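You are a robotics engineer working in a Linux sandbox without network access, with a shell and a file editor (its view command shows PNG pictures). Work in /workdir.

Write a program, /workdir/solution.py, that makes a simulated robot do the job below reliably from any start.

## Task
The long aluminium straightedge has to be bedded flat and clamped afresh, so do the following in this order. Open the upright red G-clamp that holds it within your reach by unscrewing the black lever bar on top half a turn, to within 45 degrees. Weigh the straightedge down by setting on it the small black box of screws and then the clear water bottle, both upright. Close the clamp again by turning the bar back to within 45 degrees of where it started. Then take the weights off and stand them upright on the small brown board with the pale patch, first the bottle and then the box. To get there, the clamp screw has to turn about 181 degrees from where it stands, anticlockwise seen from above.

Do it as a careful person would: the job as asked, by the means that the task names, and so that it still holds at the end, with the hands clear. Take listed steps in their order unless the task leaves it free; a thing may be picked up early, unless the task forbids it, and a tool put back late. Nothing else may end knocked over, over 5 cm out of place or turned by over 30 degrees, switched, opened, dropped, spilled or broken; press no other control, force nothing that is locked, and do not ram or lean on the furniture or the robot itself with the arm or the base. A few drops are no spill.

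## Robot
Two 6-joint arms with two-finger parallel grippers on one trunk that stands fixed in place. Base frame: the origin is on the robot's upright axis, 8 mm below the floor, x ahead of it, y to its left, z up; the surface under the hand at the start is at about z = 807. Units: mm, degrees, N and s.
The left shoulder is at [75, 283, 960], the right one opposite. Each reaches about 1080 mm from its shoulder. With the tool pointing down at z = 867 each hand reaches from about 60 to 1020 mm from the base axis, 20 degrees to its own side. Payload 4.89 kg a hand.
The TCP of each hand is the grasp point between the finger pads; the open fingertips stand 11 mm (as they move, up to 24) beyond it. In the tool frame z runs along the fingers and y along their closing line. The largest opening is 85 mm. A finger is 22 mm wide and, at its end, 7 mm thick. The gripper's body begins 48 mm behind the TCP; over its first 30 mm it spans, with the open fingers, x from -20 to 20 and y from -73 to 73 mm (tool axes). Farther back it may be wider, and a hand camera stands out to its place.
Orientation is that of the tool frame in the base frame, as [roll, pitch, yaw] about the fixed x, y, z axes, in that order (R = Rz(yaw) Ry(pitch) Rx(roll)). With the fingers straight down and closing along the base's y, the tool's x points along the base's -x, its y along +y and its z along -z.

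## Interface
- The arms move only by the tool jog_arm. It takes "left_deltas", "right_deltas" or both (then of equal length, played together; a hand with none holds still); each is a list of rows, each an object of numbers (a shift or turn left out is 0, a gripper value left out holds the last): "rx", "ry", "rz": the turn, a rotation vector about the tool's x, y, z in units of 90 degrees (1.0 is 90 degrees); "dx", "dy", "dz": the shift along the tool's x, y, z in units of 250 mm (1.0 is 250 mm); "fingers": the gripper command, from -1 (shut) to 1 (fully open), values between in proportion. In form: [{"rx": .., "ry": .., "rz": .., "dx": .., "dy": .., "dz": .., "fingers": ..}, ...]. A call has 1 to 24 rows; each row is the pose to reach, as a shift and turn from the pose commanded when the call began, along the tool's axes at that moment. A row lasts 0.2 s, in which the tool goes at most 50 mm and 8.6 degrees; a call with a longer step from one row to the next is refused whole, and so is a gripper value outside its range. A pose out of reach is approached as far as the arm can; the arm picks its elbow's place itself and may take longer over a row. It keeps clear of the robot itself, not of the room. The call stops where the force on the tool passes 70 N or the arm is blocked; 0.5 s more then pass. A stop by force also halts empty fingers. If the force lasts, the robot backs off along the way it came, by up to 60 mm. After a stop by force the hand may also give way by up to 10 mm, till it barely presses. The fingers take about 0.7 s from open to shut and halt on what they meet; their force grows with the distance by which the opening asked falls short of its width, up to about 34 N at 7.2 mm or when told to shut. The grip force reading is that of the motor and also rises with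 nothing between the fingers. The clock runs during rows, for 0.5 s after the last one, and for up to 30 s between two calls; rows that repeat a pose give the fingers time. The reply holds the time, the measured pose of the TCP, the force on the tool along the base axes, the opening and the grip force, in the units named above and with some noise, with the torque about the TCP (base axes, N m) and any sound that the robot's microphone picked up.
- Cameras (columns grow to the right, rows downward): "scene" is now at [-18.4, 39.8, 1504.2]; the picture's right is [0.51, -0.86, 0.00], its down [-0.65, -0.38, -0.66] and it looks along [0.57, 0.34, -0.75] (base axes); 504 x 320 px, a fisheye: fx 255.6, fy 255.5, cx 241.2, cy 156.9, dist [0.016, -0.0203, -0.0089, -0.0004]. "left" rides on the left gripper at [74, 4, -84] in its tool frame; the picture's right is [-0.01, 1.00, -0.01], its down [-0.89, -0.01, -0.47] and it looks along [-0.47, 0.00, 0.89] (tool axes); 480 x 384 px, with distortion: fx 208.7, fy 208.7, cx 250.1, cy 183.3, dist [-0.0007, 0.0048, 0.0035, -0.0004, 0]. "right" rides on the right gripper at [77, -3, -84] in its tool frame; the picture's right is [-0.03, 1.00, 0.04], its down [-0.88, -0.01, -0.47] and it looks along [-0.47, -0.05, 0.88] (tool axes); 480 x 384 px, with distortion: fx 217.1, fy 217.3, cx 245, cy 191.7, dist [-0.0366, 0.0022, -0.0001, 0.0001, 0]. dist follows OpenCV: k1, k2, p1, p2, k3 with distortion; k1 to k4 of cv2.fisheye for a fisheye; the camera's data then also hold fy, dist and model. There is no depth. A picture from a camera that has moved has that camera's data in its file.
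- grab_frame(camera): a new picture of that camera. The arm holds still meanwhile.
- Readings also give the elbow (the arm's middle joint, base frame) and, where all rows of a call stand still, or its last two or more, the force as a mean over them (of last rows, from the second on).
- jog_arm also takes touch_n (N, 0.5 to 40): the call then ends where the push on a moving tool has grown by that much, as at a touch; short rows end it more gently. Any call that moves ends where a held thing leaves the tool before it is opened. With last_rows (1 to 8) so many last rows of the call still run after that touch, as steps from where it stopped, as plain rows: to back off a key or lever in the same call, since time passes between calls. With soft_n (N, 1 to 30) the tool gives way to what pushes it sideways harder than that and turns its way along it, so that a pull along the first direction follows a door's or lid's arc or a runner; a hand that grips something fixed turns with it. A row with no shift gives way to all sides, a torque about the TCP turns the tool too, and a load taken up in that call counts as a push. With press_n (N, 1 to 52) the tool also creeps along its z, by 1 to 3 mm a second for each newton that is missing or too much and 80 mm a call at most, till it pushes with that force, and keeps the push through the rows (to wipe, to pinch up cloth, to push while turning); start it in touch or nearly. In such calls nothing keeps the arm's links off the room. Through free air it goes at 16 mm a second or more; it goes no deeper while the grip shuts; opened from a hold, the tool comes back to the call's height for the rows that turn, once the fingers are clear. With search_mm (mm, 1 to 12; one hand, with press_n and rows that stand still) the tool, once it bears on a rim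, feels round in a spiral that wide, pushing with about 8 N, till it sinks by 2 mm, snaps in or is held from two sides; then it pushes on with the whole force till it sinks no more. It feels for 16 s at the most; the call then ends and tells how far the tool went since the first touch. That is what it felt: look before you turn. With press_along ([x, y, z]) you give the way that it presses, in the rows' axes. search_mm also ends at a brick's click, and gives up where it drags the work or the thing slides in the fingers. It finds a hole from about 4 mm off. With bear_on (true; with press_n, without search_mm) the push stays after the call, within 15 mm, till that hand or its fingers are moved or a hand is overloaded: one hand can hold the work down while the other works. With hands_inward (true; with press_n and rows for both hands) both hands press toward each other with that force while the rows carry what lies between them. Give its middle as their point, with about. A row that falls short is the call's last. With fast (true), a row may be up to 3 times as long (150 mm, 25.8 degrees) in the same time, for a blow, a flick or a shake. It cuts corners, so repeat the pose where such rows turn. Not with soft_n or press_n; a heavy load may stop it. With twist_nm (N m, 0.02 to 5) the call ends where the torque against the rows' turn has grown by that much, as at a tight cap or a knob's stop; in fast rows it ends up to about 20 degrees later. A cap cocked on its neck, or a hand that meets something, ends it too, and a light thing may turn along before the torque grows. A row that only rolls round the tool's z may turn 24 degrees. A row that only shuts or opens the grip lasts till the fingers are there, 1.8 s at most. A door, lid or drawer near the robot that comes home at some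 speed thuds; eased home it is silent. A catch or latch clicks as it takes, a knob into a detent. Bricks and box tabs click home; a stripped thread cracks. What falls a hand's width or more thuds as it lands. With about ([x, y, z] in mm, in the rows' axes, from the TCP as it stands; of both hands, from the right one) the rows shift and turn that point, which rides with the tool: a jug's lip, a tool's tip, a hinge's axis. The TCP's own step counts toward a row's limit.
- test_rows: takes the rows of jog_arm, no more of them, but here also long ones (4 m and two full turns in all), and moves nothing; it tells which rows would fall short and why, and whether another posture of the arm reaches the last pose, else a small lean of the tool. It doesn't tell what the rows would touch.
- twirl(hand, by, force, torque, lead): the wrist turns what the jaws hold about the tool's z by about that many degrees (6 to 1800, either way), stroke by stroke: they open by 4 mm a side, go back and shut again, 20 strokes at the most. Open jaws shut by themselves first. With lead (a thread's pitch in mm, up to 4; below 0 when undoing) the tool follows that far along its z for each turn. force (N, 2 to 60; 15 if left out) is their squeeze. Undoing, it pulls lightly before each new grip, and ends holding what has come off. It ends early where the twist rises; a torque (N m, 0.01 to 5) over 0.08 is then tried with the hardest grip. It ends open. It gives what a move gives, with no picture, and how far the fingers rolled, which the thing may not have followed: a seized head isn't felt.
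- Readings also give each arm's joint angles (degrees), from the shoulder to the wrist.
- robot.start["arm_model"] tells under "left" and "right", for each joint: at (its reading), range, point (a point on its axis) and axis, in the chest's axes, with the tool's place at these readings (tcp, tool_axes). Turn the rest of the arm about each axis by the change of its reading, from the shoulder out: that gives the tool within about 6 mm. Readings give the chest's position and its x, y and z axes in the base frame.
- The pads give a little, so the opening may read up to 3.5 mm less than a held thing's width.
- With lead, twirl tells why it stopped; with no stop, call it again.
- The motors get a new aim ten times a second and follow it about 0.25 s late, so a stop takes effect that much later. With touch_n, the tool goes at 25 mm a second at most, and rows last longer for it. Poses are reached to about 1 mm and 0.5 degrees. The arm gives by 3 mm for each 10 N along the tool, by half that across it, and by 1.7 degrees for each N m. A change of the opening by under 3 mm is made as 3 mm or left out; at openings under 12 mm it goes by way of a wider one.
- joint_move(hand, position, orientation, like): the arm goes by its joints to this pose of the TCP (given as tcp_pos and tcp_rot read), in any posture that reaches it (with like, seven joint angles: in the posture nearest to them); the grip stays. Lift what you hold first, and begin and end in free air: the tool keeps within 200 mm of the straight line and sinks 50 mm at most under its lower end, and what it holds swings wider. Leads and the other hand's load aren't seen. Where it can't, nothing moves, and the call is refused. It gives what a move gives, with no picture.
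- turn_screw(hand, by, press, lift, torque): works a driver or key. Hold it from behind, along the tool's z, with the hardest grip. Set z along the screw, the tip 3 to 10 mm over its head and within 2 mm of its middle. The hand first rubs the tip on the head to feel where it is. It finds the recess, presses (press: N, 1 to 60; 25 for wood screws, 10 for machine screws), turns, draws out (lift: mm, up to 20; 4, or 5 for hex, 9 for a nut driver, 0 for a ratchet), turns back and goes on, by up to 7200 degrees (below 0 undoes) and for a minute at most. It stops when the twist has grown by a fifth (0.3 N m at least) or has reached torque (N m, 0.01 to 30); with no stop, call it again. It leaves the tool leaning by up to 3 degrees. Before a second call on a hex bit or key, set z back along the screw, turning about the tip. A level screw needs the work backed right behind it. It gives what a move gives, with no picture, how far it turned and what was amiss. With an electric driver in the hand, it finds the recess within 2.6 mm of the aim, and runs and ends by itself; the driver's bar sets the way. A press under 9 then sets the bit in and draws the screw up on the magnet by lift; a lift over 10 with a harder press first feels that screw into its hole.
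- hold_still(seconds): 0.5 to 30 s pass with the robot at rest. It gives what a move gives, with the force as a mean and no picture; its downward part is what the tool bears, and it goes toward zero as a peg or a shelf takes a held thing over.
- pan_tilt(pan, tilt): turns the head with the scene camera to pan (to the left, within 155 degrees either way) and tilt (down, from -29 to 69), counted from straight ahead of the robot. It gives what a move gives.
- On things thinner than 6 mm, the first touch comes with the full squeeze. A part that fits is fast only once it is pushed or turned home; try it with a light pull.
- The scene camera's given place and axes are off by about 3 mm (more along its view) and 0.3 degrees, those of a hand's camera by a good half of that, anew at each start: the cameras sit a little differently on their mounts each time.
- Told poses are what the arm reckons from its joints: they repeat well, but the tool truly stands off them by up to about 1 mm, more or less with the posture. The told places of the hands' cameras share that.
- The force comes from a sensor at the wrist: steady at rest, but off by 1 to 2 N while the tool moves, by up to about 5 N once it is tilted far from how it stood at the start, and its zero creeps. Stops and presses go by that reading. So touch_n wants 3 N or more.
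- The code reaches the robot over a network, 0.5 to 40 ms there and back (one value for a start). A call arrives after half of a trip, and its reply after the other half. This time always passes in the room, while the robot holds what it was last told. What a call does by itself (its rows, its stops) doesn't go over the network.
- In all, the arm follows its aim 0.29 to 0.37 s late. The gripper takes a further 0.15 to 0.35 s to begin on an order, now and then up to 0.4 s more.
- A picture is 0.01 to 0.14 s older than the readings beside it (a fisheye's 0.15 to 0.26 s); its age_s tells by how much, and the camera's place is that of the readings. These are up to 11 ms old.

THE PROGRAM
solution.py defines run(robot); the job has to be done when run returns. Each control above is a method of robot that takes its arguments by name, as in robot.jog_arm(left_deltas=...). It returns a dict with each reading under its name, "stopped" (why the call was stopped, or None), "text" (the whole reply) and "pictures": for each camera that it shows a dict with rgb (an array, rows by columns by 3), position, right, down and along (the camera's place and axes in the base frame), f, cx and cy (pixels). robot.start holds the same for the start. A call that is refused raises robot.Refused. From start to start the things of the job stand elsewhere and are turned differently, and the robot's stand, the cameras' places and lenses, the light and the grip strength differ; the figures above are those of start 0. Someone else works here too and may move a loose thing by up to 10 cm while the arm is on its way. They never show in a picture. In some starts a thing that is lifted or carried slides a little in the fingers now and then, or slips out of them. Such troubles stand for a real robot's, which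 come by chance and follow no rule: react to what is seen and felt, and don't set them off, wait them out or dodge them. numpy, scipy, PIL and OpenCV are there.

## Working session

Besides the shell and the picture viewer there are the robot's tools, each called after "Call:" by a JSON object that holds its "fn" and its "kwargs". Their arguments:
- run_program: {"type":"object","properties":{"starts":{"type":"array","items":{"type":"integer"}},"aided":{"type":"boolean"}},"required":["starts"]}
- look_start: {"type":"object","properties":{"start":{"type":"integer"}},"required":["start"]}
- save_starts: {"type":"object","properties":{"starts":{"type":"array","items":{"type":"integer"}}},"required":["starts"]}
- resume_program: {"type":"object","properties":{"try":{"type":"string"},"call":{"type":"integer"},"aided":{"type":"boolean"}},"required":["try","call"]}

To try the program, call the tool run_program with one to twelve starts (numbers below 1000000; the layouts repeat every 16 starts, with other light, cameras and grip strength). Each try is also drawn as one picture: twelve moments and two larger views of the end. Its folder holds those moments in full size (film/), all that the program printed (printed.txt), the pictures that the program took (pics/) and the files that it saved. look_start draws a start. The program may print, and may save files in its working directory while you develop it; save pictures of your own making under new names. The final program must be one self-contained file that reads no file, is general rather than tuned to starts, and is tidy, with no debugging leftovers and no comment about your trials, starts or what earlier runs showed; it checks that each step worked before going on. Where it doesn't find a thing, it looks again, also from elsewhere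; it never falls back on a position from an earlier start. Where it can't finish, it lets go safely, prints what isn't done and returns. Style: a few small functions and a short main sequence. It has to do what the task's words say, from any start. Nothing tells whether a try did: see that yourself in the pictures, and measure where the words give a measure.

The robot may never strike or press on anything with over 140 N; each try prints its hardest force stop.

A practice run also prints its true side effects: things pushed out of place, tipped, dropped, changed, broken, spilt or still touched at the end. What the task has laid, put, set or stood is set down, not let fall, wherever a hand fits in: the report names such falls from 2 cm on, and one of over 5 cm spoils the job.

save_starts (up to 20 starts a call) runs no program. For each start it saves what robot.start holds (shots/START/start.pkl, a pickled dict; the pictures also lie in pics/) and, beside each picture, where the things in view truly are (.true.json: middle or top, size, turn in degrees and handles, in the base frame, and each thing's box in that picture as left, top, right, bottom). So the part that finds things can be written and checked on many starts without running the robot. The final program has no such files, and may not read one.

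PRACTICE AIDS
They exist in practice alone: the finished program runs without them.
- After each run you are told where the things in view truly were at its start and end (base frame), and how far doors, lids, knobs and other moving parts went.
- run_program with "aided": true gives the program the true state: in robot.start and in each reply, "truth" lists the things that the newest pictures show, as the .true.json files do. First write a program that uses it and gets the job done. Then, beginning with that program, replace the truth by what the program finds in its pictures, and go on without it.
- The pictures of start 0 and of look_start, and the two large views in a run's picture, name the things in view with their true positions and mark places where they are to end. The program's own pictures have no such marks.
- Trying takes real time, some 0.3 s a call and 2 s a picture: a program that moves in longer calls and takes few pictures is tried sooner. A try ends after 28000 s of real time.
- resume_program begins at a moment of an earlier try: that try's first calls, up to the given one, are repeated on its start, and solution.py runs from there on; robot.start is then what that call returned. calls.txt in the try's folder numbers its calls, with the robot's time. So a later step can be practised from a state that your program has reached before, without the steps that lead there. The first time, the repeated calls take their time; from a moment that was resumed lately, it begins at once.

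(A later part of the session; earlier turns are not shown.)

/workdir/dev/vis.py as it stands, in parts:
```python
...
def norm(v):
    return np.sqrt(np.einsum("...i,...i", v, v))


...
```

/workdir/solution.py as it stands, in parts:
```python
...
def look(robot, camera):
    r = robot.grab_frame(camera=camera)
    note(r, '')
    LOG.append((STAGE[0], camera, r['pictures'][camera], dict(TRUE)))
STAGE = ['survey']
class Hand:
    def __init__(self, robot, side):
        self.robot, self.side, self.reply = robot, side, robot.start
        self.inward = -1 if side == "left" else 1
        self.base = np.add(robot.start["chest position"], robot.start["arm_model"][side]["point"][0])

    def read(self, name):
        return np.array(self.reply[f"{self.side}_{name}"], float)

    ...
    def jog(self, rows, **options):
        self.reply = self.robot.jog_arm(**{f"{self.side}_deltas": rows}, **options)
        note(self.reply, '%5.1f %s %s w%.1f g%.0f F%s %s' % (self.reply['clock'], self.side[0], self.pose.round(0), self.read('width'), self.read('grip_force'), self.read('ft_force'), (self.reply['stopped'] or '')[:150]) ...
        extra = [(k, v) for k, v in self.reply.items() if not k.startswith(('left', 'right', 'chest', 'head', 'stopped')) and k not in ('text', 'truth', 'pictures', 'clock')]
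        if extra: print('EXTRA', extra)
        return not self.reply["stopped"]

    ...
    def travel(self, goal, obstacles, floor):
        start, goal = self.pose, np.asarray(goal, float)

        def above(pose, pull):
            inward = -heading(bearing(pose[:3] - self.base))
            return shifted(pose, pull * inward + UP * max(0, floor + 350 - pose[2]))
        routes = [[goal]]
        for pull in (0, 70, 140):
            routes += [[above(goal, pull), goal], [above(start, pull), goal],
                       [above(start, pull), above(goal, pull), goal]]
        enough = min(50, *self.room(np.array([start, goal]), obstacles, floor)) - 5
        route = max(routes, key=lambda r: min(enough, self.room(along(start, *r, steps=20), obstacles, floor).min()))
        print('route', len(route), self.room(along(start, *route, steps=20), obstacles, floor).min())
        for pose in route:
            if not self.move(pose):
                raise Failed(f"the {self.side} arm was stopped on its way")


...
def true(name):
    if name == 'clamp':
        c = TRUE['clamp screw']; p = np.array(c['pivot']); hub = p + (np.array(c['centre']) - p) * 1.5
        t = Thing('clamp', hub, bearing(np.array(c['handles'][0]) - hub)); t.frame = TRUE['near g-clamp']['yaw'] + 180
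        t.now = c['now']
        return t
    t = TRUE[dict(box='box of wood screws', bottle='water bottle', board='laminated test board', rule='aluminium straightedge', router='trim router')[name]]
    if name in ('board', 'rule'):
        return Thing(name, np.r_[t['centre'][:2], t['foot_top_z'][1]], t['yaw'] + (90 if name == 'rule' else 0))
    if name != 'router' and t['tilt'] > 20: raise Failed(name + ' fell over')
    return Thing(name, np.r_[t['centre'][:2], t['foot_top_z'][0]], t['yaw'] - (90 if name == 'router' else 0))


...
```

```bash
cd /workdir && cat > dev/final.py <<'E'
"""Bed the straightedge flat and clamp it afresh.

Units are mm, degrees and N in the base frame. A tool pose is [x, y, z, yaw, tilt]: the fingers close on a
level line and lean by tilt from straight down toward yaw. A thing's pose is [x, y, z, yaw]; the clamp's is
that of its hub and frame, followed by the bar's yaw and by how far its pad stands aside of the hub.
"""
from typing import NamedTuple

import cv2
import numpy as np
from scipy.spatial.transform import Rotation

HALF_TURN = 181
ATTEMPTS = 5
OPEN = 85
UP = np.array([0.0, 0.0, 1.0])


class Failed(Exception):
    """A step of the job can't be done."""


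# ---------------------------------------------------------------- geometry

def heading(yaw):
    angle = np.radians(yaw)
    return np.stack([np.cos(angle), np.sin(angle), np.zeros_like(angle)], -1)


def bearing(vector):
    return np.degrees(np.arctan2(vector[..., 1], vector[..., 0]))


def wrap(angle, period=360):
    return (angle + period / 2) % period - period / 2


def norm(vector):
    return np.sqrt(np.einsum("...i,...i", vector, vector))


def around(reach, step):
    return step * np.arange(-(reach // step), reach // step + 1)


def grid(*axes):
    return np.stack(np.meshgrid(*axes, indexing="ij"), -1).reshape(-1, len(axes)).astype(float)


def placed(points, at, yaw):
    """Points of a thing's own frame, in the base frame."""
    x, y, z = np.transpose(points)[..., None]
    return at[..., None, :3] + x * heading(yaw)[..., None, :] + y * heading(yaw + 90)[..., None, :] + z * UP


def within(points, pose, half_length, half_width):
    """Which points lie over the rectangle about a pose."""
    offset = points[..., :3] - pose[:3]
    return (abs(offset @ heading(pose[3])) < half_length) & (abs(offset @ heading(pose[3] + 90)) < half_width)


def tool_axes(pose):
    ahead, tilt = heading(pose[..., 3]), np.radians(pose[..., 4:5])
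    y, z = heading(pose[..., 3] + 90), ahead * np.sin(tilt) - UP * np.cos(tilt)
    return np.stack([np.cross(y, z), y, z], -1)


def shifted(pose, by):
    pose = np.array(pose, float)
    pose[..., :3] += by
    return pose


def backed(pose, by):
    return shifted(pose, -by * tool_axes(pose)[..., 2])


def through(*poses, steps):
    return np.concatenate([np.linspace(a, b, steps) for a, b in zip(poses, poses[1:])])


# ---------------------------------------------------------------- what the things look like

# Weights on log red, green and blue by which a part stands out. A PLAIN part is of any one even colour.
BLACK, CARTON, RED, STEEL = (-2, 0, 0), (-3, 0, 1), (3, -3, 0), (-2, 0, 2.5)
YELLOW, PALE, PLAIN = (0.5, 1.5, -1.5), (0, 4, 0), None
SHADE_AND_HUES = np.float32([[2, 12, 0], [2, -12, 6], [2, 0, -6]])
RULE_THICKNESS, BOARD_THICKNESS, HUB_HEIGHT = 6, 18, 240
YAW, BAR_YAW = 3, 4


class Part(NamedTuple):
    """A convex wire frame, thickened by radius, that turns with one angle of its thing's pose."""
    corners: np.ndarray
    edges: list
    tint: tuple
    radius: float = 0
    weight: float = 1
    probes: int = 4
    angle: int = YAW


def rod(start, end, radius, tint, **options):
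    return Part(np.array([start, end], float), [(0, 1)], tint, radius, **options)


def block(levels, tint, ahead=0, **options):
    """A stack of rectangles, each given as length, width and height."""
    corners = [(ahead + a * length / 2, b * width / 2, height)
               for length, width, height in levels for a, b in ((1, 1), (-1, 1), (-1, -1), (1, -1))]
    edges = [(i, i - i % 4 + (i + 1) % 4) for i in range(len(corners))]
    return Part(np.array(corners), edges + [(i, i + 4) for i in range(len(corners) - 4)], tint, **options)


class Model(NamedTuple):
    parts: list
    spacing: tuple   # of the first guesses at each number of the pose
    enough: float    # the match from which the thing counts as seen
    bulk: list = ()  # balls (x, y, z, radius) that the arms keep clear of


MODELS = {
    "straightedge": Model(
        [block([(800, 100, 0)], STEEL, probes=40)._replace(edges=[(0, 1), (2, 3)])], (0, 16, 16, 3), 0.35),
    "clamp": Model(
        [rod((end * 12, 0, 0), (end * 58, 0, 0), 4, BLACK, angle=BAR_YAW) for end in (-1, 1)]
        + [rod((0, 0, 8), (0, 0, -8), 10, BLACK, weight=0.5), rod((0, 0, -90), (0, 0, -220), 6.5, BLACK),
           rod((0, 0, -48), (0, 0, -76), 14, RED, weight=0.5), rod((0, 0, -230), (0, 0, -238), 10, RED, weight=0.5),
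           rod((22, 0, -61), (75, 0, -61), 11, RED), rod((90, 0, -85), (90, 0, -230), 13, RED)],
        (12, 12, 8, 24, 24, 6, 6), 0.35,
        [(0, 0, -depth, 20) for depth in range(0, 241, 30)] + [(*50 * heading(a), 20) for a in range(0, 360, 30)]
        + [(45, 0, -60, 28)] + [(90, 0, -depth, 28) for depth in range(70, 241, 40)]),
    "router": Model(
        [block([(14, 24, 73)], RED, ahead=-38, weight=2, probes=2), rod((-55, 0, 38), (15, 0, 38), 36, BLACK),
         rod((-55, 0, 38), (75, 0, 38), 33, STEEL, weight=2)],
        (14, 14, 4, 20), 0.25, [(ahead, 0, 35, 52) for ahead in (-40, 25, 90)]),
    "board": Model(
        [block([(300, 200, 0)], PLAIN, probes=10), block([(30, 20, 0)], PALE, ahead=57, radius=13, weight=0.3)],
        (22, 22, 2, 15), 0.35),
    "box": Model(
        [block([(107, 64, 0), (107, 64, 27), (93, 53, 52)], CARTON), block([(92, 52, 52)], BLACK, weight=0.3)],
        (16, 16, 2, 36), 0.35, [(ahead, 0, 20, 46) for ahead in (-25, 25)]),
    "bottle": Model(
        [block([(20, 20, 207), (20, 20, 215)], YELLOW, radius=4, weight=2), rod((0, 0, 55), (0, 0, 112), 32, STEEL)],
        (12, 12, 4, 0), 0.3, [(0, 0, 30, 36), (0, 0, 75, 36), (0, 0, 120, 36), (0, 0, 165, 28), (0, 0, 207, 22)]),
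}


# ---------------------------------------------------------------- finding them in pictures

class View:
    """A picture in log colours, blanked where the given balls (the robot's arms) are in the way."""

    def __init__(self, picture, hidden):
        self.picture, self.at = picture, np.array(picture["position"], float)
        self.axes = np.array([picture[axis] for axis in ("right", "down", "along")], float)
        self.colours = np.log(cv2.GaussianBlur(np.float32(picture["rgb"]), (0, 0), 0.7) + 10)
        depths = (hidden[:, :3] - self.at) @ self.axes[2]
        for u, v, depth, radius in zip(*self.pixels(hidden[:, :3]), depths, hidden[:, 3]):
            if depth > 1.5 * radius:
                cv2.circle(self.colours, (int(u), int(v)), int(picture["f"] * radius / depth), (np.nan,) * 3, -1)

    def pixels(self, points):
        lens, k = self.picture, np.float32(self.picture["dist"])
        x, y, z = np.float32(np.tensordot(self.axes, points - self.at, (1, -1)))
        x, y = x / np.maximum(z, 1), y / np.maximum(z, 1)
        r2 = x * x + y * y + 1e-9
        if lens["model"] == "fisheye":
            angle = np.arctan(np.sqrt(r2))
            gain = angle / np.sqrt(r2) * np.polyval(np.float32([*k[3::-1], 1]), angle ** 2)
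            x, y = x * gain, y * gain
        else:
            r2 = np.minimum(r2, 3)
            gain = 1 + r2 * (k[0] + r2 * (k[1] + r2 * k[4])) + 2 * (k[2] * y + k[3] * x) * (r2 < 3)
            x, y = x * gain + k[3] * r2, y * gain + k[2] * r2
        return np.float32(lens["f"] * x + lens["cx"] - 0.5), np.float32(lens["fy"] * y + lens["cy"] - 0.5)

    def colour(self, points):
        u, v = self.pixels(points.reshape(len(points), -1, 3))
        return cv2.remap(self.colours, u, v, cv2.INTER_LINEAR, borderValue=(np.nan,) * 3).reshape(points.shape)


def outline(view, part, corners, gap):
    """How well a part stands out, gap to either side of its outline, and the share of that which is in view."""
    start, end = corners[:, np.transpose(part.edges)].swapaxes(0, 1)
    points = start[:, :, None] + (end - start)[:, :, None] * (np.arange(part.probes)[:, None] + 0.5) / part.probes
    distance = norm((start + end) / 2 - view.at)
    gap = np.maximum(gap, 1.5 * distance / view.picture["f"])
    across = np.cross(end - start, start - view.at)
    contrasts, lengths = [], []
    for side in (1, -1):
        outward = side * across / (norm(across)[..., None] + 1e-9)
        beyond = outward @ (corners - view.at).swapaxes(1, 2)
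        lengths.append((beyond.max(-1) < 1e-3) * norm(across) / distance)
        inward = np.maximum(part.radius - gap, beyond.min(-1) / 2)

        def colour(offset):
            return view.colour(points + (offset[..., None] * outward)[:, :, None])
        inside, outside = colour(inward), colour(part.radius + gap)
        if part.tint is PLAIN:
            edge, uneven = (norm((other - inside) @ SHADE_AND_HUES) for other in (outside, colour(2.5 * inward)))
            contrasts.append(np.minimum(edge, 1.5) - np.minimum(uneven, 1.5))
        else:
            contrasts.append((inside - outside) @ np.float32(part.tint))
    contrast, length = np.tanh(np.hstack(contrasts)), np.hstack(lengths)
    return (np.mean([np.nan_to_num(contrast), np.isfinite(contrast)], -1) * length).sum(-1) / length.sum(-1)


def match(model, views, poses, gap):
    """How well the pictures bear out each pose of a thing, from about 0 to 1."""
    sums = 0
    for part in model.parts:
        corners = placed(part.corners, poses, poses[:, part.angle])
        if poses.shape[1] > 5:
            corners[..., :2] -= poses[:, None, 5:] * part.corners[:, 2:] / HUB_HEIGHT
        sums = sums + part.weight * sum(outline(view, part, corners, gap) for view in views)
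    contrast, in_view = sums / sum(part.weight for part in model.parts)
    return contrast / (in_view + 0.5)


def fit(model, views, poses, spread=1.0):
    """Refine the best of the guessed poses in ever smaller random steps; gives the pose and its match."""
    random = np.random.default_rng(0)
    for scale in np.geomspace(spread, 0.04, 14):
        batches = np.array_split(poses, len(poses) // 1000 + 1)
        marks = np.concatenate([match(model, views, batch, scale * model.spacing[1]) for batch in batches])
        best = poses[np.argsort(-marks)[:12]]
        poses = np.vstack([best, *best + random.normal(0, scale / 2, (16, *best.shape)) * model.spacing])
    return best[0], marks.max()


# ---------------------------------------------------------------- the arms

class Hand:
    def __init__(self, robot, side):
        self.robot, self.side, self.reply = robot, side, robot.start
        self.inward = -1 if side == "left" else 1
        self.base = np.add(robot.start["chest position"], robot.start["arm_model"][side]["point"][0])

    def read(self, name):
        return np.array(self.reply[f"{self.side}_{name}"], float)

    @property
    def axes(self):
        return Rotation.from_euler("xyz", self.read("tcp_rot"), degrees=True).as_matrix()

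    @property
    def pose(self):
        at, axes = self.read("tcp_pos"), self.axes
        yaw = self.toward(at) + wrap(bearing(axes[:, 1]) - 90 - self.toward(at))
        return np.r_[at, yaw, np.degrees(np.arctan2(axes[:, 2] @ heading(yaw), -axes[2, 2]))]

    def toward(self, pose):
        return bearing(pose[..., :3] - self.base)

    def jog(self, rows, **options):
        self.reply = self.robot.jog_arm(**{f"{self.side}_deltas": rows}, **options)
        return not self.reply["stopped"]

    def move(self, goal, step=30.0, turn=5.0, **options):
        """Ease straight to a pose by about step mm and turn degrees a row; tells whether it got there unstopped."""
        rows = max(3.0, norm((goal - self.pose)[:3]) / step, norm((goal - self.pose)[3:]) / turn)
        calls = int(np.ceil(rows / 23))
        times = np.r_[np.linspace(0, 1, int(np.ceil(rows / calls)) + 1)[1:], 1]
        for end in np.linspace(self.pose, goal, calls + 1)[1:]:
            poses = self.pose + np.outer(times ** 2 * (3 - 2 * times), end - self.pose)
            shifts = (poses - self.pose)[:, :3] @ self.axes / 250
            turns = Rotation.from_matrix(self.axes.T @ tool_axes(poses)).as_rotvec(degrees=True) / 90
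            deltas = [dict(zip(("dx", "dy", "dz", "rx", "ry", "rz"), row)) for row in np.c_[shifts, turns].tolist()]
            if not self.jog(deltas, **options) or norm(end - self.pose) > 15:
                return False
        return True

    def fingers(self, opening):
        self.jog([{"fingers": 2 * opening / OPEN - 1}])

    def holds(self, least, most):
        return least < self.read("width") < most and self.read("grip_force") > 5

    def body(self, poses):
        """Balls round the arm at each tool pose, and how far it then is from the ends of its reach."""
        at, (x, y, z) = poses[..., :3], np.moveaxis(tool_axes(poses), -1, 0)
        wrist = at - 242 * z
        aside = np.arcsin(134 / np.maximum(norm((wrist - self.base)[..., :2]), 135))
        swing = self.toward(wrist) - self.inward * np.degrees(aside)
        link = np.cross(z, heading(swing + 90))
        link, side = link / norm(link)[..., None], self.inward * heading(swing + 90)
        knuckle = wrist - 100 * link
        cuff = knuckle - 134 * side
        span = norm(cuff - self.base)
        out = (cuff - self.base) / span[..., None]
        lead = np.minimum((span ** 2 + 425 ** 2 - 392 ** 2) / (2 * span), 425)[..., None]
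        elbow = self.base + lead * out + np.sqrt(425 ** 2 - lead ** 2) * np.cross(out, side) * self.inward
        balls = [(elbow + 138 * side, 70), (cuff - 25 * side, 48), (cuff + 65 * side, 42), (knuckle - 25 * link, 48),
                 (knuckle + 45 * link, 42), (wrist - 25 * z, 48), (at + 78 * x - 98 * z, 32)]
        balls += [(cuff + (elbow - cuff) * share, 45) for share in (0.15, 0.3, 0.5, 0.75)]
        balls += [(at - back * z, 44) for back in (110, 155, 200)] + [(at + s * y - 60 * z, 24) for s in (-55, 0, 55)]
        spare = np.min([2 * (816 - span), span - 240, 2 * (165 - abs(poses[..., 3] - swing))], 0)
        return np.stack([np.insert(centre, 3, radius, -1) for centre, radius in balls], -2), spare

    def shadow(self):
        """Balls round all of the arm that can hide things from a camera."""
        half = self.read("width") / 2
        fingers = np.array([(0, s * (half + out), z, radius) for s in (-1, 1)
                            for out, z, radius in ((6, 5, 11), (7, -10, 12), (10, -25, 14), (10, -42, 18))])
        fingers[:, :3] = self.read("tcp_pos") + fingers[:, :3] @ self.axes.T
        return np.vstack([self.body(self.pose)[0], fingers])

    def room(self, poses, obstacles):
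        """The arm's least margin at each tool pose, to the obstacles and to the ends of its reach."""
        balls, spare = self.body(poses)
        gaps = norm(balls[..., None, :3] - obstacles[:, :3]) - balls[..., None, 3] - obstacles[:, 3]
        return np.minimum(gaps.min((-1, -2), initial=np.inf), spare)

    def travel(self, goal, obstacles):
        """Go to a pose with empty fingers, straight if there is room, else over the top."""
        def above(pose, pull):
            return shifted(pose, UP * max(0, CRUISE_HEIGHT - pose[2]) - pull * heading(self.toward(pose)))
        start, routes = self.pose, [[goal]]
        for pull in (0, 70, 140):
            rise, sink = above(start, pull), above(goal, pull)
            routes += [[sink, goal], [rise, goal], [rise, sink, goal]]
        enough = min(50, *self.room(np.array([start, goal]), obstacles)) - 5
        for pose in max(routes, key=lambda route: min(enough, *self.room(through(start, *route, steps=20), obstacles))):
            if norm(pose - self.pose) > 2 and not self.move(pose):
                raise Failed(f"the {self.side} arm was stopped on its way")


# ---------------------------------------------------------------- keeping track of the bench

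CRUISE_HEIGHT = 1160
MIDDLE = np.array([800.0, 0.0])
# Head pan and tilt, left hand and right hand. The first is also where the hands wait.
LOOKOUTS = [((0, 42), (470, 400, 1230, -20, 18), (470, -400, 1230, 35, 28)),
            ((15, 40), (620, 380, 1200, 10, 10), (620, -300, 1200, -5, 15)),
            ((-15, 40), (720, 450, 1200, -60, 25), (720, -420, 1200, 70, 25))]


class Bench:
    """The robot's two hands, and where the things were last seen."""

    def __init__(self, robot):
        self.robot, self.hands, self.seen = robot, [Hand(robot, "left"), Hand(robot, "right")], {}

    def obstacles(self, without=None):
        balls = [np.empty((0, 4))]
        for name, pose in self.seen.items():
            bulk = np.array(MODELS[name].bulk)
            if name != without and len(bulk):
                balls.append(np.c_[placed(bulk[:, :3], pose, pose[YAW]), bulk[:, 3]])
        return np.vstack(balls)

    def look(self):
        hidden = np.vstack([hand.shadow() for hand in self.hands])
        return [View(self.robot.grab_frame(camera=camera)["pictures"][camera], hidden)
                for camera in ("scene", "left", "right")]

    def stand_back(self, lookout=LOOKOUTS[0]):
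        (pan, tilt), *poses = lookout
        self.robot.pan_tilt(pan=pan, tilt=tilt)
        for hand, pose in zip(self.hands, poses):
            hand.travel(np.array(pose, float), self.obstacles())
        self.robot.hold_still(seconds=0.5)

    def ground(self, points):
        """The height of what lies under each point: board, straightedge or table."""
        rule, board = self.seen["straightedge"], self.seen.get("board")
        rise = RULE_THICKNESS * within(points, rule, 600, 55)
        if board is not None:
            rise = np.maximum(rise, BOARD_THICKNESS * within(points, board, 150, 100))
        return rule[2] - RULE_THICKNESS + rise

    def guesses(self, name, centre, reach):
        """Poses that a thing may have within reach of a place."""
        _, step, _, turn = MODELS[name].spacing[:4]
        if name == "straightedge":
            return grid(MIDDLE[0], centre[1] + around(reach, step), (785, 810, 835), around(45, turn))
        rule = self.seen["straightedge"]
        if name == "clamp":
            poses = grid(np.arange(-450, 100, step), around(36, step), HUB_HEIGHT, around(180, turn), around(90, 30), 0, 0)
            return np.c_[placed(poses[:, :3], rule, rule[YAW]), poses[:, 3:]]
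        yaws = around(90 if name == "box" else 180, turn) if turn else 0
        poses = grid(centre[0] + around(min(reach, 420), step), centre[1] + around(reach, step), 0, yaws)
        poses[:, 2] = rule[2] - RULE_THICKNESS + BOARD_THICKNESS if name == "board" else self.ground(poses)
        others = self.obstacles(without=name) if name != "board" else np.empty((0, 4))
        return poses[(norm(poses[:, None, :3] + 30 * UP - others[:, :3]) > others[:, 3]).all(1)]

    def spot(self, name, views, guesses, spread=1.0):
        """Note a thing's pose if the views show it near one of the guesses."""
        pose, mark = fit(MODELS[name], views, guesses, spread)
        if mark < MODELS[name].enough:
            return False
        if name in ("board", "box", "bottle"):
            self.seen[name] = pose
            pose[2] = self.ground(pose)
        self.seen[name] = pose
        return True

    def follow(self, name, views):
        return name in self.seen and self.spot(name, views, self.guesses(name, self.seen[name], 130))

    def find(self, *names):
        """Stand back and look for things, from other places too if need be. Only the router may be absent."""
        missing = list(names)
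        for lookout in LOOKOUTS:
            self.stand_back(lookout)
            views = self.look()
            while missing and (self.follow(missing[0], views)
                               or self.spot(missing[0], views, self.guesses(missing[0], MIDDLE, 700))
                               or missing[0] == "router"):
                missing.pop(0)
            if not missing:
                return self.stand_back()
        raise Failed(f"I can't see the {missing[0]} standing anywhere")

    def undisturbed(self, name):
        """Look again; tells whether the named thing is in sight and no loose thing has left its place."""
        before, views = dict(self.seen), self.look()
        in_sight = {loose: self.follow(loose, views) for loose in ("board", "box", "bottle")}
        return in_sight[name] and all(norm((self.seen[n] - before[n])[:2]) < 25 for n in in_sight)


# ---------------------------------------------------------------- the clamp

def screw_angle(bench):
    """The bar's turn against the frame, which swivels a little once the clamp is loose."""
    return bench.seen["clamp"][BAR_YAW] - bench.seen["clamp"][YAW]


def follow_clamp(bench, turned=0.0):
    """Look at the clamp again; the bar lags behind a hand that has turned it."""
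    reach = 0 if turned else 24
    bar = turned - np.sign(turned) * np.arange(0, min(abs(turned), 50) + 1, 5) if turned else around(10, 10)
    changes = grid(around(reach, 6), around(reach, 6), 0, around(24, 8), bar, 0, 0)
    changes[:, 5:] = -changes[:, :2]
    return bench.spot("clamp", bench.look(), bench.seen["clamp"] + changes, spread=0.4)


def inspect_clamp(bench, hand):
    for aside in (0, 60, -60):
        hub = bench.seen["clamp"][:3]
        hand.travel(np.r_[hub + 85 * UP, bench.seen["straightedge"][YAW] + aside, 0], bench.obstacles())
        if follow_clamp(bench):
            return
    raise Failed("I can't make out the clamp's bar")


def twist(hand, by):
    """Turn the pinched hub in short strokes, giving way sideways so that the loose clamp isn't dragged."""
    strokes = int(np.ceil(abs(by) / 20))
    for _ in range(strokes):
        push = hand.read("ft_force") * (1, 1, 0)
        dx, dy, _ = 0.2 * push * max(0, 1 - 2 / (norm(push) + 1e-6)) @ hand.axes / 250
        rows = [{"dx": dx * t, "dy": dy * t, "rz": -by / strokes / 90 * t} for t in (0.25, 0.5, 0.75, 1.0, 1.0)]
        if not (hand.jog(rows) and hand.holds(10, 30)):
            return False
    return True


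def work_bar(bench, hand, goal):
    """Pinch the hub with the bar between the pads and turn it toward the goal angle."""
    clamp, way = bench.seen["clamp"], goal - screw_angle(bench)
    easy = hand.toward(clamp) - 14 * hand.inward - 0.55 * way
    grip = np.r_[clamp[:3] + 4 * UP, easy + wrap(clamp[BAR_YAW] - easy, 180), 0]
    hand.fingers(50)
    try:
        if hand.move(backed(grip, 45)) and hand.move(grip, step=4, touch_n=6):
            hand.fingers(0)
            for _ in range(6):
                by = np.clip(goal - screw_angle(bench), -100, 100)
                if by * np.sign(way) < 3 or not (hand.holds(10, 30) and twist(hand, by) and follow_clamp(bench, by)):
                    break
    finally:
        hand.fingers(50)
        hand.move(backed(hand.pose, 85))
        hand.fingers(OPEN)


def turn_screw(bench, goal):
    hand = bench.hands[0]
    for _ in range(ATTEMPTS):
        inspect_clamp(bench, hand)
        if abs(goal - screw_angle(bench)) < 12:
            return bench.stand_back()
        work_bar(bench, hand, goal)
    raise Failed(f"the bar stays {abs(goal - screw_angle(bench)):.0f} degrees off")


# ---------------------------------------------------------------- the weights

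CARRY_HEIGHT = 26


class Handling(NamedTuple):
    height: float   # of the grip above the foot
    short: float    # of the grip before the middle
    tilts: tuple    # of the tool, the most natural first
    turns: tuple    # of the tool from straight outward
    looks: tuple    # distances from the grip at which to look again
    squeeze: float  # the opening asked
    widths: tuple   # the openings between which it is held


WEIGHTS = {"box": Handling(27, 0, (0, -20, -10, 10, 20, 30), (-180, 0, 180), (150, 70), 56, (59, 80)),
           "bottle": Handling(122, 3, (55, 62), range(-80, 81, 10), (260, 160, 85), 46, (48, 70))}


def hold(name, place, yaw, tilt):
    """The tool pose nearest to yaw that holds a weight standing at a place."""
    if name == "box":
        yaw += wrap(place[YAW] - yaw, 180)
    return np.r_[place[:3] + WEIGHTS[name].height * UP - WEIGHTS[name].short * heading(yaw), yaw, tilt]


def holds(hand, name, place, tilt):
    return [hold(name, place, hand.toward(place) + turn, tilt) for turn in WEIGHTS[name].turns]


def spots(bench, name, support):
    """Places for a weight on a support, each with a cost for being less apt."""
    at, yaw = bench.seen[support][:3], bench.seen[support][YAW]
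    axis = heading(yaw)
    if support == "straightedge":
        best = (bench.seen["clamp"][:3] - at) @ axis + (180 if name == "box" else 350)
        return [(np.r_[at + (best + off) * axis, yaw], 0.1 * abs(off)) for off in range(-40, 101, 20)]
    if name == "bottle":
        away = heading(bearing(at - bench.seen["box"][:3])) + 0.7 * heading(bench.hands[0].toward(at))
        return [(np.r_[at + off * axis * np.sign(axis @ away), yaw], 0.3 * (80 - off)) for off in (40, 60, 80)]
    axis = axis * np.sign(axis @ (at - bench.seen["bottle"][:3]))
    return [(np.r_[at + off * axis, yaw + turn], 0.2 * abs(off - 55) + 0.05 * abs(wrap(turn, 90)))
            for off in (45, 60, 72) for turn in range(0, 180, 15)]


def stands_on(bench, name, support):
    return within(bench.seen[name], bench.seen[support], *((115, 60) if support == "board" else (400, 16)))


def carry_ends(grip, down):
    """The two ends of a carry that just clears the higher of the two surfaces."""
    height = np.maximum(grip[2], down[..., 2:3]) + CARRY_HEIGHT
    return [shifted(pose, (height - pose[..., 2:3]) * UP) for pose in np.broadcast_arrays(grip, down)]


def plan_carry(bench, hand, name, support, grip):
    """The best set-down pose for a grip, as (merit, least margin on the way, pose)."""
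    options = [(down, cost) for spot, cost in spots(bench, name, support) for down in holds(hand, name, spot, grip[4])]
    downs, costs = map(np.array, zip(*options))
    lifted, over = carry_ends(grip, downs)
    obstacles, path = bench.obstacles(without=name), np.linspace(lifted, over, 12)
    arm = hand.room(np.concatenate([path, np.linspace(downs, backed(downs, 90), 3)]), obstacles).min(0)
    bulk = np.array(MODELS[name].bulk)
    load = placed(bulk[:, :3] - WEIGHTS[name].height * UP, path, path[..., YAW])
    gaps = norm(load[..., None, :] - obstacles[:, :3]) - bulk[:, 3:] - obstacles[:, 3] + 20
    room = np.minimum(arm, gaps.min((0, 2, 3)))
    room = np.minimum(room, min(40, *hand.room(np.linspace(grip, backed(grip, 90), 3), obstacles)))
    merits = room - costs - 0.02 * abs(downs[:, YAW] - grip[YAW])
    return merits.max(), room[merits.argmax()], downs[merits.argmax()]


def plan_grip(bench, name, support):
    """The hand and grip that leave the most room for the whole transfer, the nearer hand if it can."""
    place, tilts = bench.seen[name], WEIGHTS[name].tilts
    for hand in sorted(bench.hands, key=lambda hand: hand.inward * (place[1] + bench.seen[support][1])):
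        options = []
        for grip in (grip for tilt in tilts for grip in holds(hand, name, place, tilt)):
            merit, room, _ = plan_carry(bench, hand, name, support, grip)
            if room > 0:
                options.append((merit - 0.3 * abs(grip[4] - tilts[0]) - 0.05 * abs(grip[YAW] - hand.toward(place)), grip))
        if options:
            return hand, max(options, key=lambda option: option[0])[1]
    raise Failed(f"neither hand has room to move the {name}")


def approach(bench, hand, name, grip):
    """Close in on a weight by stages, looking at each; gives the corrected grip, or None if things have changed."""
    for back in WEIGHTS[name].looks:
        stands = np.array([shifted(backed(grip, back * share), back * (1 - share) * UP - pull * heading(hand.toward(grip)))
                           for share in (1, 0.7, 0.5) for pull in (0, 20, 40)])
        hand.travel(stands[np.minimum(hand.room(stands, bench.obstacles()), 20).argmax()], bench.obstacles())
        if not bench.undisturbed(name):
            return None
        grip = hold(name, bench.seen[name], *grip[3:])
    return grip


def carry(hand, name, lifted, over):
    """Lift and carry in short, guarded legs. A weight that has slid down is taken to the nearer end instead."""
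    width = hand.read("width")
    for leg, pose in enumerate(np.linspace(lifted, over, int(norm(over - lifted) // 70) + 2)):
        smooth = hand.move(pose, step=10, turn=4, touch_n=4) if leg else hand.move(pose, step=5)
        if not hand.holds(*WEIGHTS[name].widths):
            return False
        if not smooth or hand.read("width") < width - 3:
            nearer = min(lifted, over, key=lambda end: norm(end - hand.pose))
            if norm(nearer - hand.pose) > 10 and hand.move(shifted(hand.pose, 20 * UP), step=5):
                hand.move(shifted(nearer, 20 * UP), step=10, turn=4, touch_n=4)
            return False
    return True


def set_down(bench, hand, name):
    """Lower what the hand may hold till it stands, let go and back off."""
    if hand.holds(*WEIGHTS[name].widths):
        drop = hand.pose[2] - WEIGHTS[name].height - bench.seen["straightedge"][2] + RULE_THICKNESS + 6
        hand.move(shifted(hand.pose, -drop * UP), step=1.5, touch_n=4)
    bench.seen[name] = np.r_[hand.pose[:2], bench.ground(hand.pose), hand.pose[YAW]]
    hand.fingers(OPEN)
    hand.move(backed(hand.pose, 90), step=12)


def transfer(bench, name, support):
    """One try at moving a weight onto a support."""
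    hand, grip = plan_grip(bench, name, support)
    grip = approach(bench, hand, name, grip)
    if grip is None:
        return
    try:
        if hand.move(backed(grip, 70)) and hand.move(grip, step=5, touch_n=5):
            hand.fingers(WEIGHTS[name].squeeze)
            for _ in range(ATTEMPTS):
                down = plan_carry(bench, hand, name, support, grip)[2]
                if not (hand.holds(*WEIGHTS[name].widths) and carry(hand, name, *carry_ends(grip, down))):
                    break
                aimed_at, grip = bench.seen[support], down
                bench.follow(support, bench.look())
                if norm((bench.seen[support] - aimed_at)[:2]) < 15:
                    break
    finally:
        set_down(bench, hand, name)


def put(bench, names, support):
    """See to it that the named weights stand upright on a support, in that order."""
    for _ in range(2 * ATTEMPTS):
        bench.find("straightedge", "board", "box", "bottle")
        astray = [name for name in names if not stands_on(bench, name, support)]
        if not astray:
            return
        transfer(bench, astray[0], support)
    raise Failed(f"the {astray[0]} won't stay on the {support}")


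# ---------------------------------------------------------------- the job

def run(robot):
    bench = Bench(robot)
    to_do = ["open the clamp", "set the box and the bottle on the straightedge",
             "close the clamp", "stand the bottle and the box on the board"]
    try:
        bench.find(*MODELS)
        closed = screw_angle(bench)
        turn_screw(bench, closed + HALF_TURN)
        to_do.pop(0)
        put(bench, ["box", "bottle"], "straightedge")
        to_do.pop(0)
        turn_screw(bench, closed)
        to_do.pop(0)
        put(bench, ["bottle", "box"], "board")
    except (Failed, robot.Refused) as trouble:
        print(f"Stopped: {trouble}. Not done: {'; '.join(to_do)}.")
        try:
            bench.stand_back()
        except (Failed, robot.Refused) as trouble:
            print(f"The hands are open but stay where they are: {trouble}.")
E
cat > dev/harness.py <<'E'


# ================================================================ development harness (not part of the program)
import pickle, sys, time, zlib
_LOG, _TRUE, _OUT = [], {}, []
_NAMES = dict(box='box of wood screws', bottle='water bottle', board='laminated test board', straightedge='aluminium straightedge', router='trim router')
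def _say(*a): _OUT.append(' '.join(str(x) for x in a))
def _note(r):
    tr = r.get('truth') or []
    for t in (tr['things'] if isinstance(tr, dict) else tr):
        if t['name'].startswith('clamp') and t['centre'][0] > 900: continue
        _TRUE[t['name']] = t
def _true(name):
    try:
        if name == 'clamp':
            c = _TRUE['clamp screw']; p = np.array(c['pivot']); hub = p + (np.array(c['centre']) - p) * 1.5; fr = _TRUE['near g-clamp']['yaw'] + 180
            return np.r_[hub, fr, fr + c['now'] - 3655.5 - 70.5, (p - hub)[:2]]
        t = _TRUE[_NAMES[name]]
    except KeyError:
        return None
    if name == 'straightedge':
        yaw = wrap(t['yaw'] + 90, 180); return np.r_[800, t['centre'][1] + (800 - t['centre'][0]) * np.tan(np.radians(yaw)), t['foot_top_z'][1], yaw]
    return np.r_[t['centre'][:2], t['foot_top_z'][name == 'board'], t['yaw'] - (90 if name == 'router' else 0)]
class _Spy:
    def __init__(self, robot):
        self.robot, self.Refused = robot, robot.Refused; _note(robot.start)
        self.start = {k: v for k, v in robot.start.items() if k != 'truth'}
    def __getattr__(self, name):
        def call(**k):
            r = getattr(self.robot, name)(**k); _note(r)
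            if name == 'jog_arm':
                s = 'left' if 'left_deltas' in k else 'right'
                _say('%5.1f %s %s w%.1f g%.0f F%s' % (r['clock'], s[0], np.round(r[s + '_tcp_pos']), r[s + '_width'], r[s + '_grip_force'], np.array(r[s + '_ft_force'])), 'STOP ' + r['stopped'][:110] if r['stopped'] else '',
                     ' | '.join('%s %s %s' % ([int(v) for v in _TRUE[n]['centre']], int(_TRUE[n]['yaw']), _TRUE[n]['tilt']) for n in list(_NAMES.values())[:3] if n in _TRUE), _TRUE.get('clamp screw', {}).get('now', ''))
            return {k: v for k, v in r.items() if k != 'truth'}
        return call
_fit, _look, _run = fit, Bench.look, run
def fit(model, views, poses, spread=1.0):
    name = [n for n, m in MODELS.items() if m is model][0]; t0 = time.process_time()
    pose, mark = _fit(model, views, poses, spread); t = _true(name); e = ''
    if t is not None:
        e = pose[:len(t)] - t; e[3:5] = wrap(e[3:5], 180); e = e[:3] if name == 'bottle' else e
    _LOG[-1]['fits'].append((name, pose.copy(), mark, poses.mean(0), len(poses)))
    _say('   FIT', len(_LOG) - 1, name, '%.2f' % mark, 'ok' if mark >= model.enough else 'UNSEEN', pose.round(), 'err', e, '%.1fs' % (time.process_time() - t0))
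    return pose, mark
def _looking(self):
    views = _look(self); f = sys._getframe(1)
    pics = [dict(v.picture, rgb=cv2.imencode('.png', v.picture['rgb'])[1]) for v in views]
    _LOG.append(dict(stage=f.f_back.f_code.co_name + '.' + f.f_code.co_name + '.' + str(f.f_locals.get('name', '')), pics=pics, hidden=np.vstack([h.shadow() for h in self.hands]), hands=[(h.pose, h.read('width')) for h in self.hands],
                     true={n: _true(n) for n in MODELS}, seen={k: v.copy() for k, v in self.seen.items()}, fits=[]))
    _say('  LOOK', len(_LOG) - 1, _LOG[-1]['stage'])
    return views
Bench.look = _looking
def _traced(f):
    def g(*a, **k):
        r = f(*a, **k); _say('>>', f.__name__, [x for x in a if isinstance(x, str)], (r[0].side, r[1]) if f.__name__ == 'plan_grip' else r); return r
    return g
for _n in ('plan_grip', 'approach', 'carry', 'work_bar', 'transfer'): globals()[_n] = _traced(globals()[_n])
def run(robot):
    np.set_printoptions(suppress=True, precision=1, linewidth=200)
    try: _run(_Spy(robot))
    finally:
        pickle.dump(_LOG, open('log.pkl', 'wb')); open('log.txt', 'w').write('\n'.join(_OUT) + '\n')
E
cat dev/final.py dev/harness.py > solution.py && python -c "import solution" && wc dev/final.py && df -h /workdir | tail -1; python - <<'E'
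import pickle,glob,numpy as np
P=np.array([[*s['left_tcp_pos'],*s['right_tcp_pos'],s['left_width']] for s in (pickle.load(open(f,'rb')) for f in glob.glob('/workdir/shots/*/start.pkl'))]); print(P.min(0),P.max(0))
E
```

```text
  664  4015 31231 dev/final.py
/dev/vda        252G  2.4G   79G   3% /
[ 420.1  144.  1175.1  369.8 -230.6 1172.1   85. ] [ 576.5  413.1 1277.9  551.   -59.7 1271.4   85.3]
```

Call:
{"fn": "run_program", "kwargs": {"starts": [100,101,102], "aided": true}}

```text
start 100: the program ran to its end; ended at 361 s after 251 calls; force stops 0; side effects: none; picture: runs/009_start100/film.png
truly, at the start (base frame, mm): clamp screw middle [523.0, 35.0, 968.0], turned to 3655.5 degrees (shut 0.0, open 16650.0); box of wood screws middle [716.0, -146.0, 828.0], turned 95.0 degrees; aluminium straightedge middle [794.0, 7.0, 805.0], turned -95.0 degrees; water bottle middle [860.0, -178.0, 909.0], turned 0.0 degrees; laminated test board middle [759.0, 360.0, 811.0], turned 88.0 degrees; near g-clamp middle [498.0, 73.0, 867.0], turned -57.0 degrees; router switch middle [448.0, -234.0, 872.0], turned to -12.0 degrees (shut -12.0, open 12.0)
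truly, at the end (base frame, mm): clamp screw middle [518.0, 32.0, 967.0], turned to 3630.7 degrees (shut 0.0, open 16650.0); box of wood screws middle [758.0, 307.0, 846.0], turned -136.0 degrees; aluminium straightedge middle [794.0, 7.0, 805.0], turned -95.0 degrees; water bottle middle [764.0, 439.0, 927.0], turned 22.0 degrees; laminated test board middle [759.0, 360.0, 811.0], turned 88.0 degrees; lid middle [764.0, 439.0, 1030.0], turned 22.0 degrees; depth wheel middle [483.0, -295.0, 881.0], turned to -0.0 degrees (shut -160.0, open 91.0); base clamp knob middle [520.0, -261.0, 886.0], turned to -0.0 degrees (shut 0.0, open 180.0); router switch middle [448.0, -234.0, 872.0], turned to -12.0 degrees (shut -12.0, open 12.0); collet nut middle [543.0, -315.0, 843.0], turned to 240.0 degrees (shut 0.0, open 240.0); router spindle middle [537.0, -310.0, 842.0], turned to 0.0 degrees (shut 0.0, open 360.0); router base middle [522.0, -298.0, 841.0], slid to -0.0 (shut -14.0, open 8.0); trim router middle [472.0, -264.0, 839.0], turned 49.0 degrees; spindle lock middle [500.0, -230.0, 833.0], slid to 0.0 (shut 0.0, open 12.0); v-groove router bit middle [558.0, -390.0, 805.0], turned -120.0 degrees; short masking tape strip middle [533.0, -513.0, 803.0], its own corners [[507.0, -538.0, 803.0], [535.0, -490.0, 803.0], [561.0, -481.0, 806.0], [527.0, -547.0, 803.0]], 100% lying open
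truly, parts that move: clamp screw turns from 0 (shut) to 16650 (open) degrees: 3655.5 at the start, 3630.6 to 3836.2 on the way, 3630.7 at the end; router switch turns from -12 (shut) to 12 (open) degrees: -12 at the start, -12 to -12 on the way, -12 at the end; depth wheel turns from -160 (shut) to 91 (open) degrees: -0 at the start, -0 to -0 on the way, -0 at the end; base clamp knob turns from 0 (shut) to 180 (open) degrees: -0 at the start, -0 to -0 on the way, -0 at the end; collet nut turns from 0 (shut) to 240 (open) degrees: 240 at the start, 240 to 240 on the way, 240 at the end; router base slides from -14 (shut) to 8 (open) mm: -0 at the start, -0 to -0 on the way, -0 at the end; spindle lock slides from 0 (shut) to 12 (open) mm: 0 at the start, 0 to 0 on the way, 0 at the end; router spindle turns from 0 (shut) to 360 (open) degrees: 0 at the start, 0 to 0 on the way, 0 at the end

start 101: the program ran to its end; ended at 438 s after 320 calls; force stops 0; side effects: none; picture: runs/009_start101/film.png
truly, at the start (base frame, mm): clamp screw middle [530.0, 38.0, 972.0], turned to 3655.5 degrees (shut 0.0, open 16650.0); box of wood screws middle [679.0, -229.0, 833.0], turned 5.0 degrees; aluminium straightedge middle [803.0, 40.0, 809.0], turned -89.0 degrees; water bottle middle [851.0, -137.0, 913.0], turned 119.0 degrees; laminated test board middle [604.0, 311.0, 816.0], turned -82.0 degrees; base clamp knob middle [561.0, -256.0, 890.0], turned to -0.0 degrees (shut 0.0, open 180.0); depth wheel middle [528.0, -294.0, 886.0], turned to -0.0 degrees (shut -160.0, open 91.0); router switch middle [486.0, -238.0, 876.0], turned to -12.0 degrees (shut -12.0, open 12.0); trim router middle [513.0, -265.0, 843.0], turned 56.0 degrees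; router base middle [567.0, -293.0, 846.0], slid to -0.0 (shut -14.0, open 8.0); collet nut middle [589.0, -308.0, 847.0], turned to 240.0 degrees (shut 0.0, open 240.0); lid middle [851.0, -137.0, 1017.0], turned 119.0 degrees; near g-clamp middle [502.0, 73.0, 872.0], turned -51.0 degrees
truly, at the end (base frame, mm): clamp screw middle [528.0, 34.0, 972.0], turned to 3657.5 degrees (shut 0.0, open 16650.0); box of wood screws middle [698.0, 38.0, 838.0], turned 1.0 degrees; aluminium straightedge middle [803.0, 40.0, 809.0], turned -89.0 degrees; water bottle middle [594.0, 392.0, 931.0], turned 131.0 degrees; laminated test board middle [604.0, 311.0, 816.0], turned -82.0 degrees; lid middle [594.0, 392.0, 1035.0], turned 131.0 degrees; depth wheel middle [528.0, -294.0, 886.0], turned to -0.0 degrees (shut -160.0, open 91.0); base clamp knob middle [561.0, -256.0, 890.0], turned to -0.0 degrees (shut 0.0, open 180.0); router switch middle [486.0, -238.0, 876.0], turned to -12.0 degrees (shut -12.0, open 12.0); router base middle [567.0, -293.0, 846.0], slid to -0.0 (shut -14.0, open 8.0); collet nut middle [589.0, -308.0, 847.0], turned to 240.0 degrees (shut 0.0, open 240.0); trim router middle [513.0, -265.0, 843.0], turned 56.0 degrees; v-groove router bit middle [627.0, -417.0, 810.0], turned -49.0 degrees
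truly, parts that move: clamp screw turns from 0 (shut) to 16650 (open) degrees: 3655.5 at the start, 3655.5 to 3837 on the way, 3657.5 at the end; base clamp knob turns from 0 (shut) to 180 (open) degrees: -0 at the start, -0 to -0 on the way, -0 at the end; depth wheel turns from -160 (shut) to 91 (open) degrees: -0 at the start, -0 to -0 on the way, -0 at the end; router switch turns from -12 (shut) to 12 (open) degrees: -12 at the start, -12 to -12 on the way, -12 at the end; router base slides from -14 (shut) to 8 (open) mm: -0 at the start, -0 to -0 on the way, -0 at the end; collet nut turns from 0 (shut) to 240 (open) degrees: 240 at the start, 240 to 240 on the way, 240 at the end; clamp pad slides from 0 (shut) to 185 (open) mm: 40.6 at the start, 40.6 to 75 on the way, 40.7 at the end; spindle lock slides from 0 (shut) to 12 (open) mm: 0 at the start, 0 to 0 on the way, 0 at the end
Stopped: the box won't stay on the board. Not done: stand the bottle and the box on the board.

start 102: the program ran to its end; ended at 337 s after 238 calls; force stops 0; side effects: none; picture: runs/009_start102/film.png
truly, at the start (base frame, mm): clamp screw middle [532.0, -4.0, 975.0], turned to 3655.5 degrees (shut 0.0, open 16650.0); box of wood screws middle [743.0, -259.0, 836.0], turned 104.0 degrees; aluminium straightedge middle [804.0, -3.0, 813.0], turned -89.0 degrees; water bottle middle [909.0, -240.0, 916.0], turned 34.0 degrees; laminated test board middle [931.0, 202.0, 819.0], turned -11.0 degrees; near g-clamp middle [504.0, 32.0, 875.0], turned -51.0 degrees; clamp pad middle [532.0, -4.0, 822.0], slid to 40.6 (shut 0.0, open 185.0); router switch middle [485.0, -279.0, 880.0], turned to -12.0 degrees (shut -12.0, open 12.0)
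truly, at the end (base frame, mm): clamp screw middle [529.0, -6.0, 975.0], turned to 3646.1 degrees (shut 0.0, open 16650.0); box of wood screws middle [875.0, 208.0, 854.0], turned 106.0 degrees; aluminium straightedge middle [805.0, -4.0, 813.0], turned -89.0 degrees; water bottle middle [1007.0, 183.0, 934.0], turned 62.0 degrees; laminated test board middle [931.0, 202.0, 819.0], turned -11.0 degrees; depth wheel middle [526.0, -336.0, 889.0], turned to -0.0 degrees (shut -160.0, open 91.0); base clamp knob middle [559.0, -298.0, 894.0], turned to -0.0 degrees (shut 0.0, open 180.0); router switch middle [485.0, -279.0, 880.0], turned to -12.0 degrees (shut -12.0, open 12.0); router base middle [565.0, -334.0, 849.0], slid to -0.0 (shut -14.0, open 8.0); collet nut middle [587.0, -350.0, 851.0], turned to 240.0 degrees (shut 0.0, open 240.0); trim router middle [512.0, -306.0, 847.0], turned 55.0 degrees; spindle lock middle [536.0, -269.0, 841.0], slid to 0.0 (shut 0.0, open 12.0); v-groove router bit middle [582.0, -421.0, 813.0], turned -117.0 degrees
truly, parts that move: clamp screw turns from 0 (shut) to 16650 (open) degrees: 3655.5 at the start, 3646 to 3834.5 on the way, 3646.1 at the end; clamp pad slides from 0 (shut) to 185 (open) mm: 40.6 at the start, 40.5 to 42.6 on the way, 40.5 at the end; router switch turns from -12 (shut) to 12 (open) degrees: -12 at the start, -12 to -12 on the way, -12 at the end; depth wheel turns from -160 (shut) to 91 (open) degrees: -0 at the start, -0 to -0 on the way, -0 at the end; base clamp knob turns from 0 (shut) to 180 (open) degrees: -0 at the start, -0 to -0 on the way, -0 at the end; router base slides from -14 (shut) to 8 (open) mm: -0 at the start, -0 to -0 on the way, -0 at the end; spindle lock slides from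 0 (shut) to 12 (open) mm: 0 at the start, 0 to 0 on the way, 0 at the end; collet nut turns from 0 (shut) to 240 (open) degrees: 240 at the start, 240 to 240 on the way, 240 at the end
```

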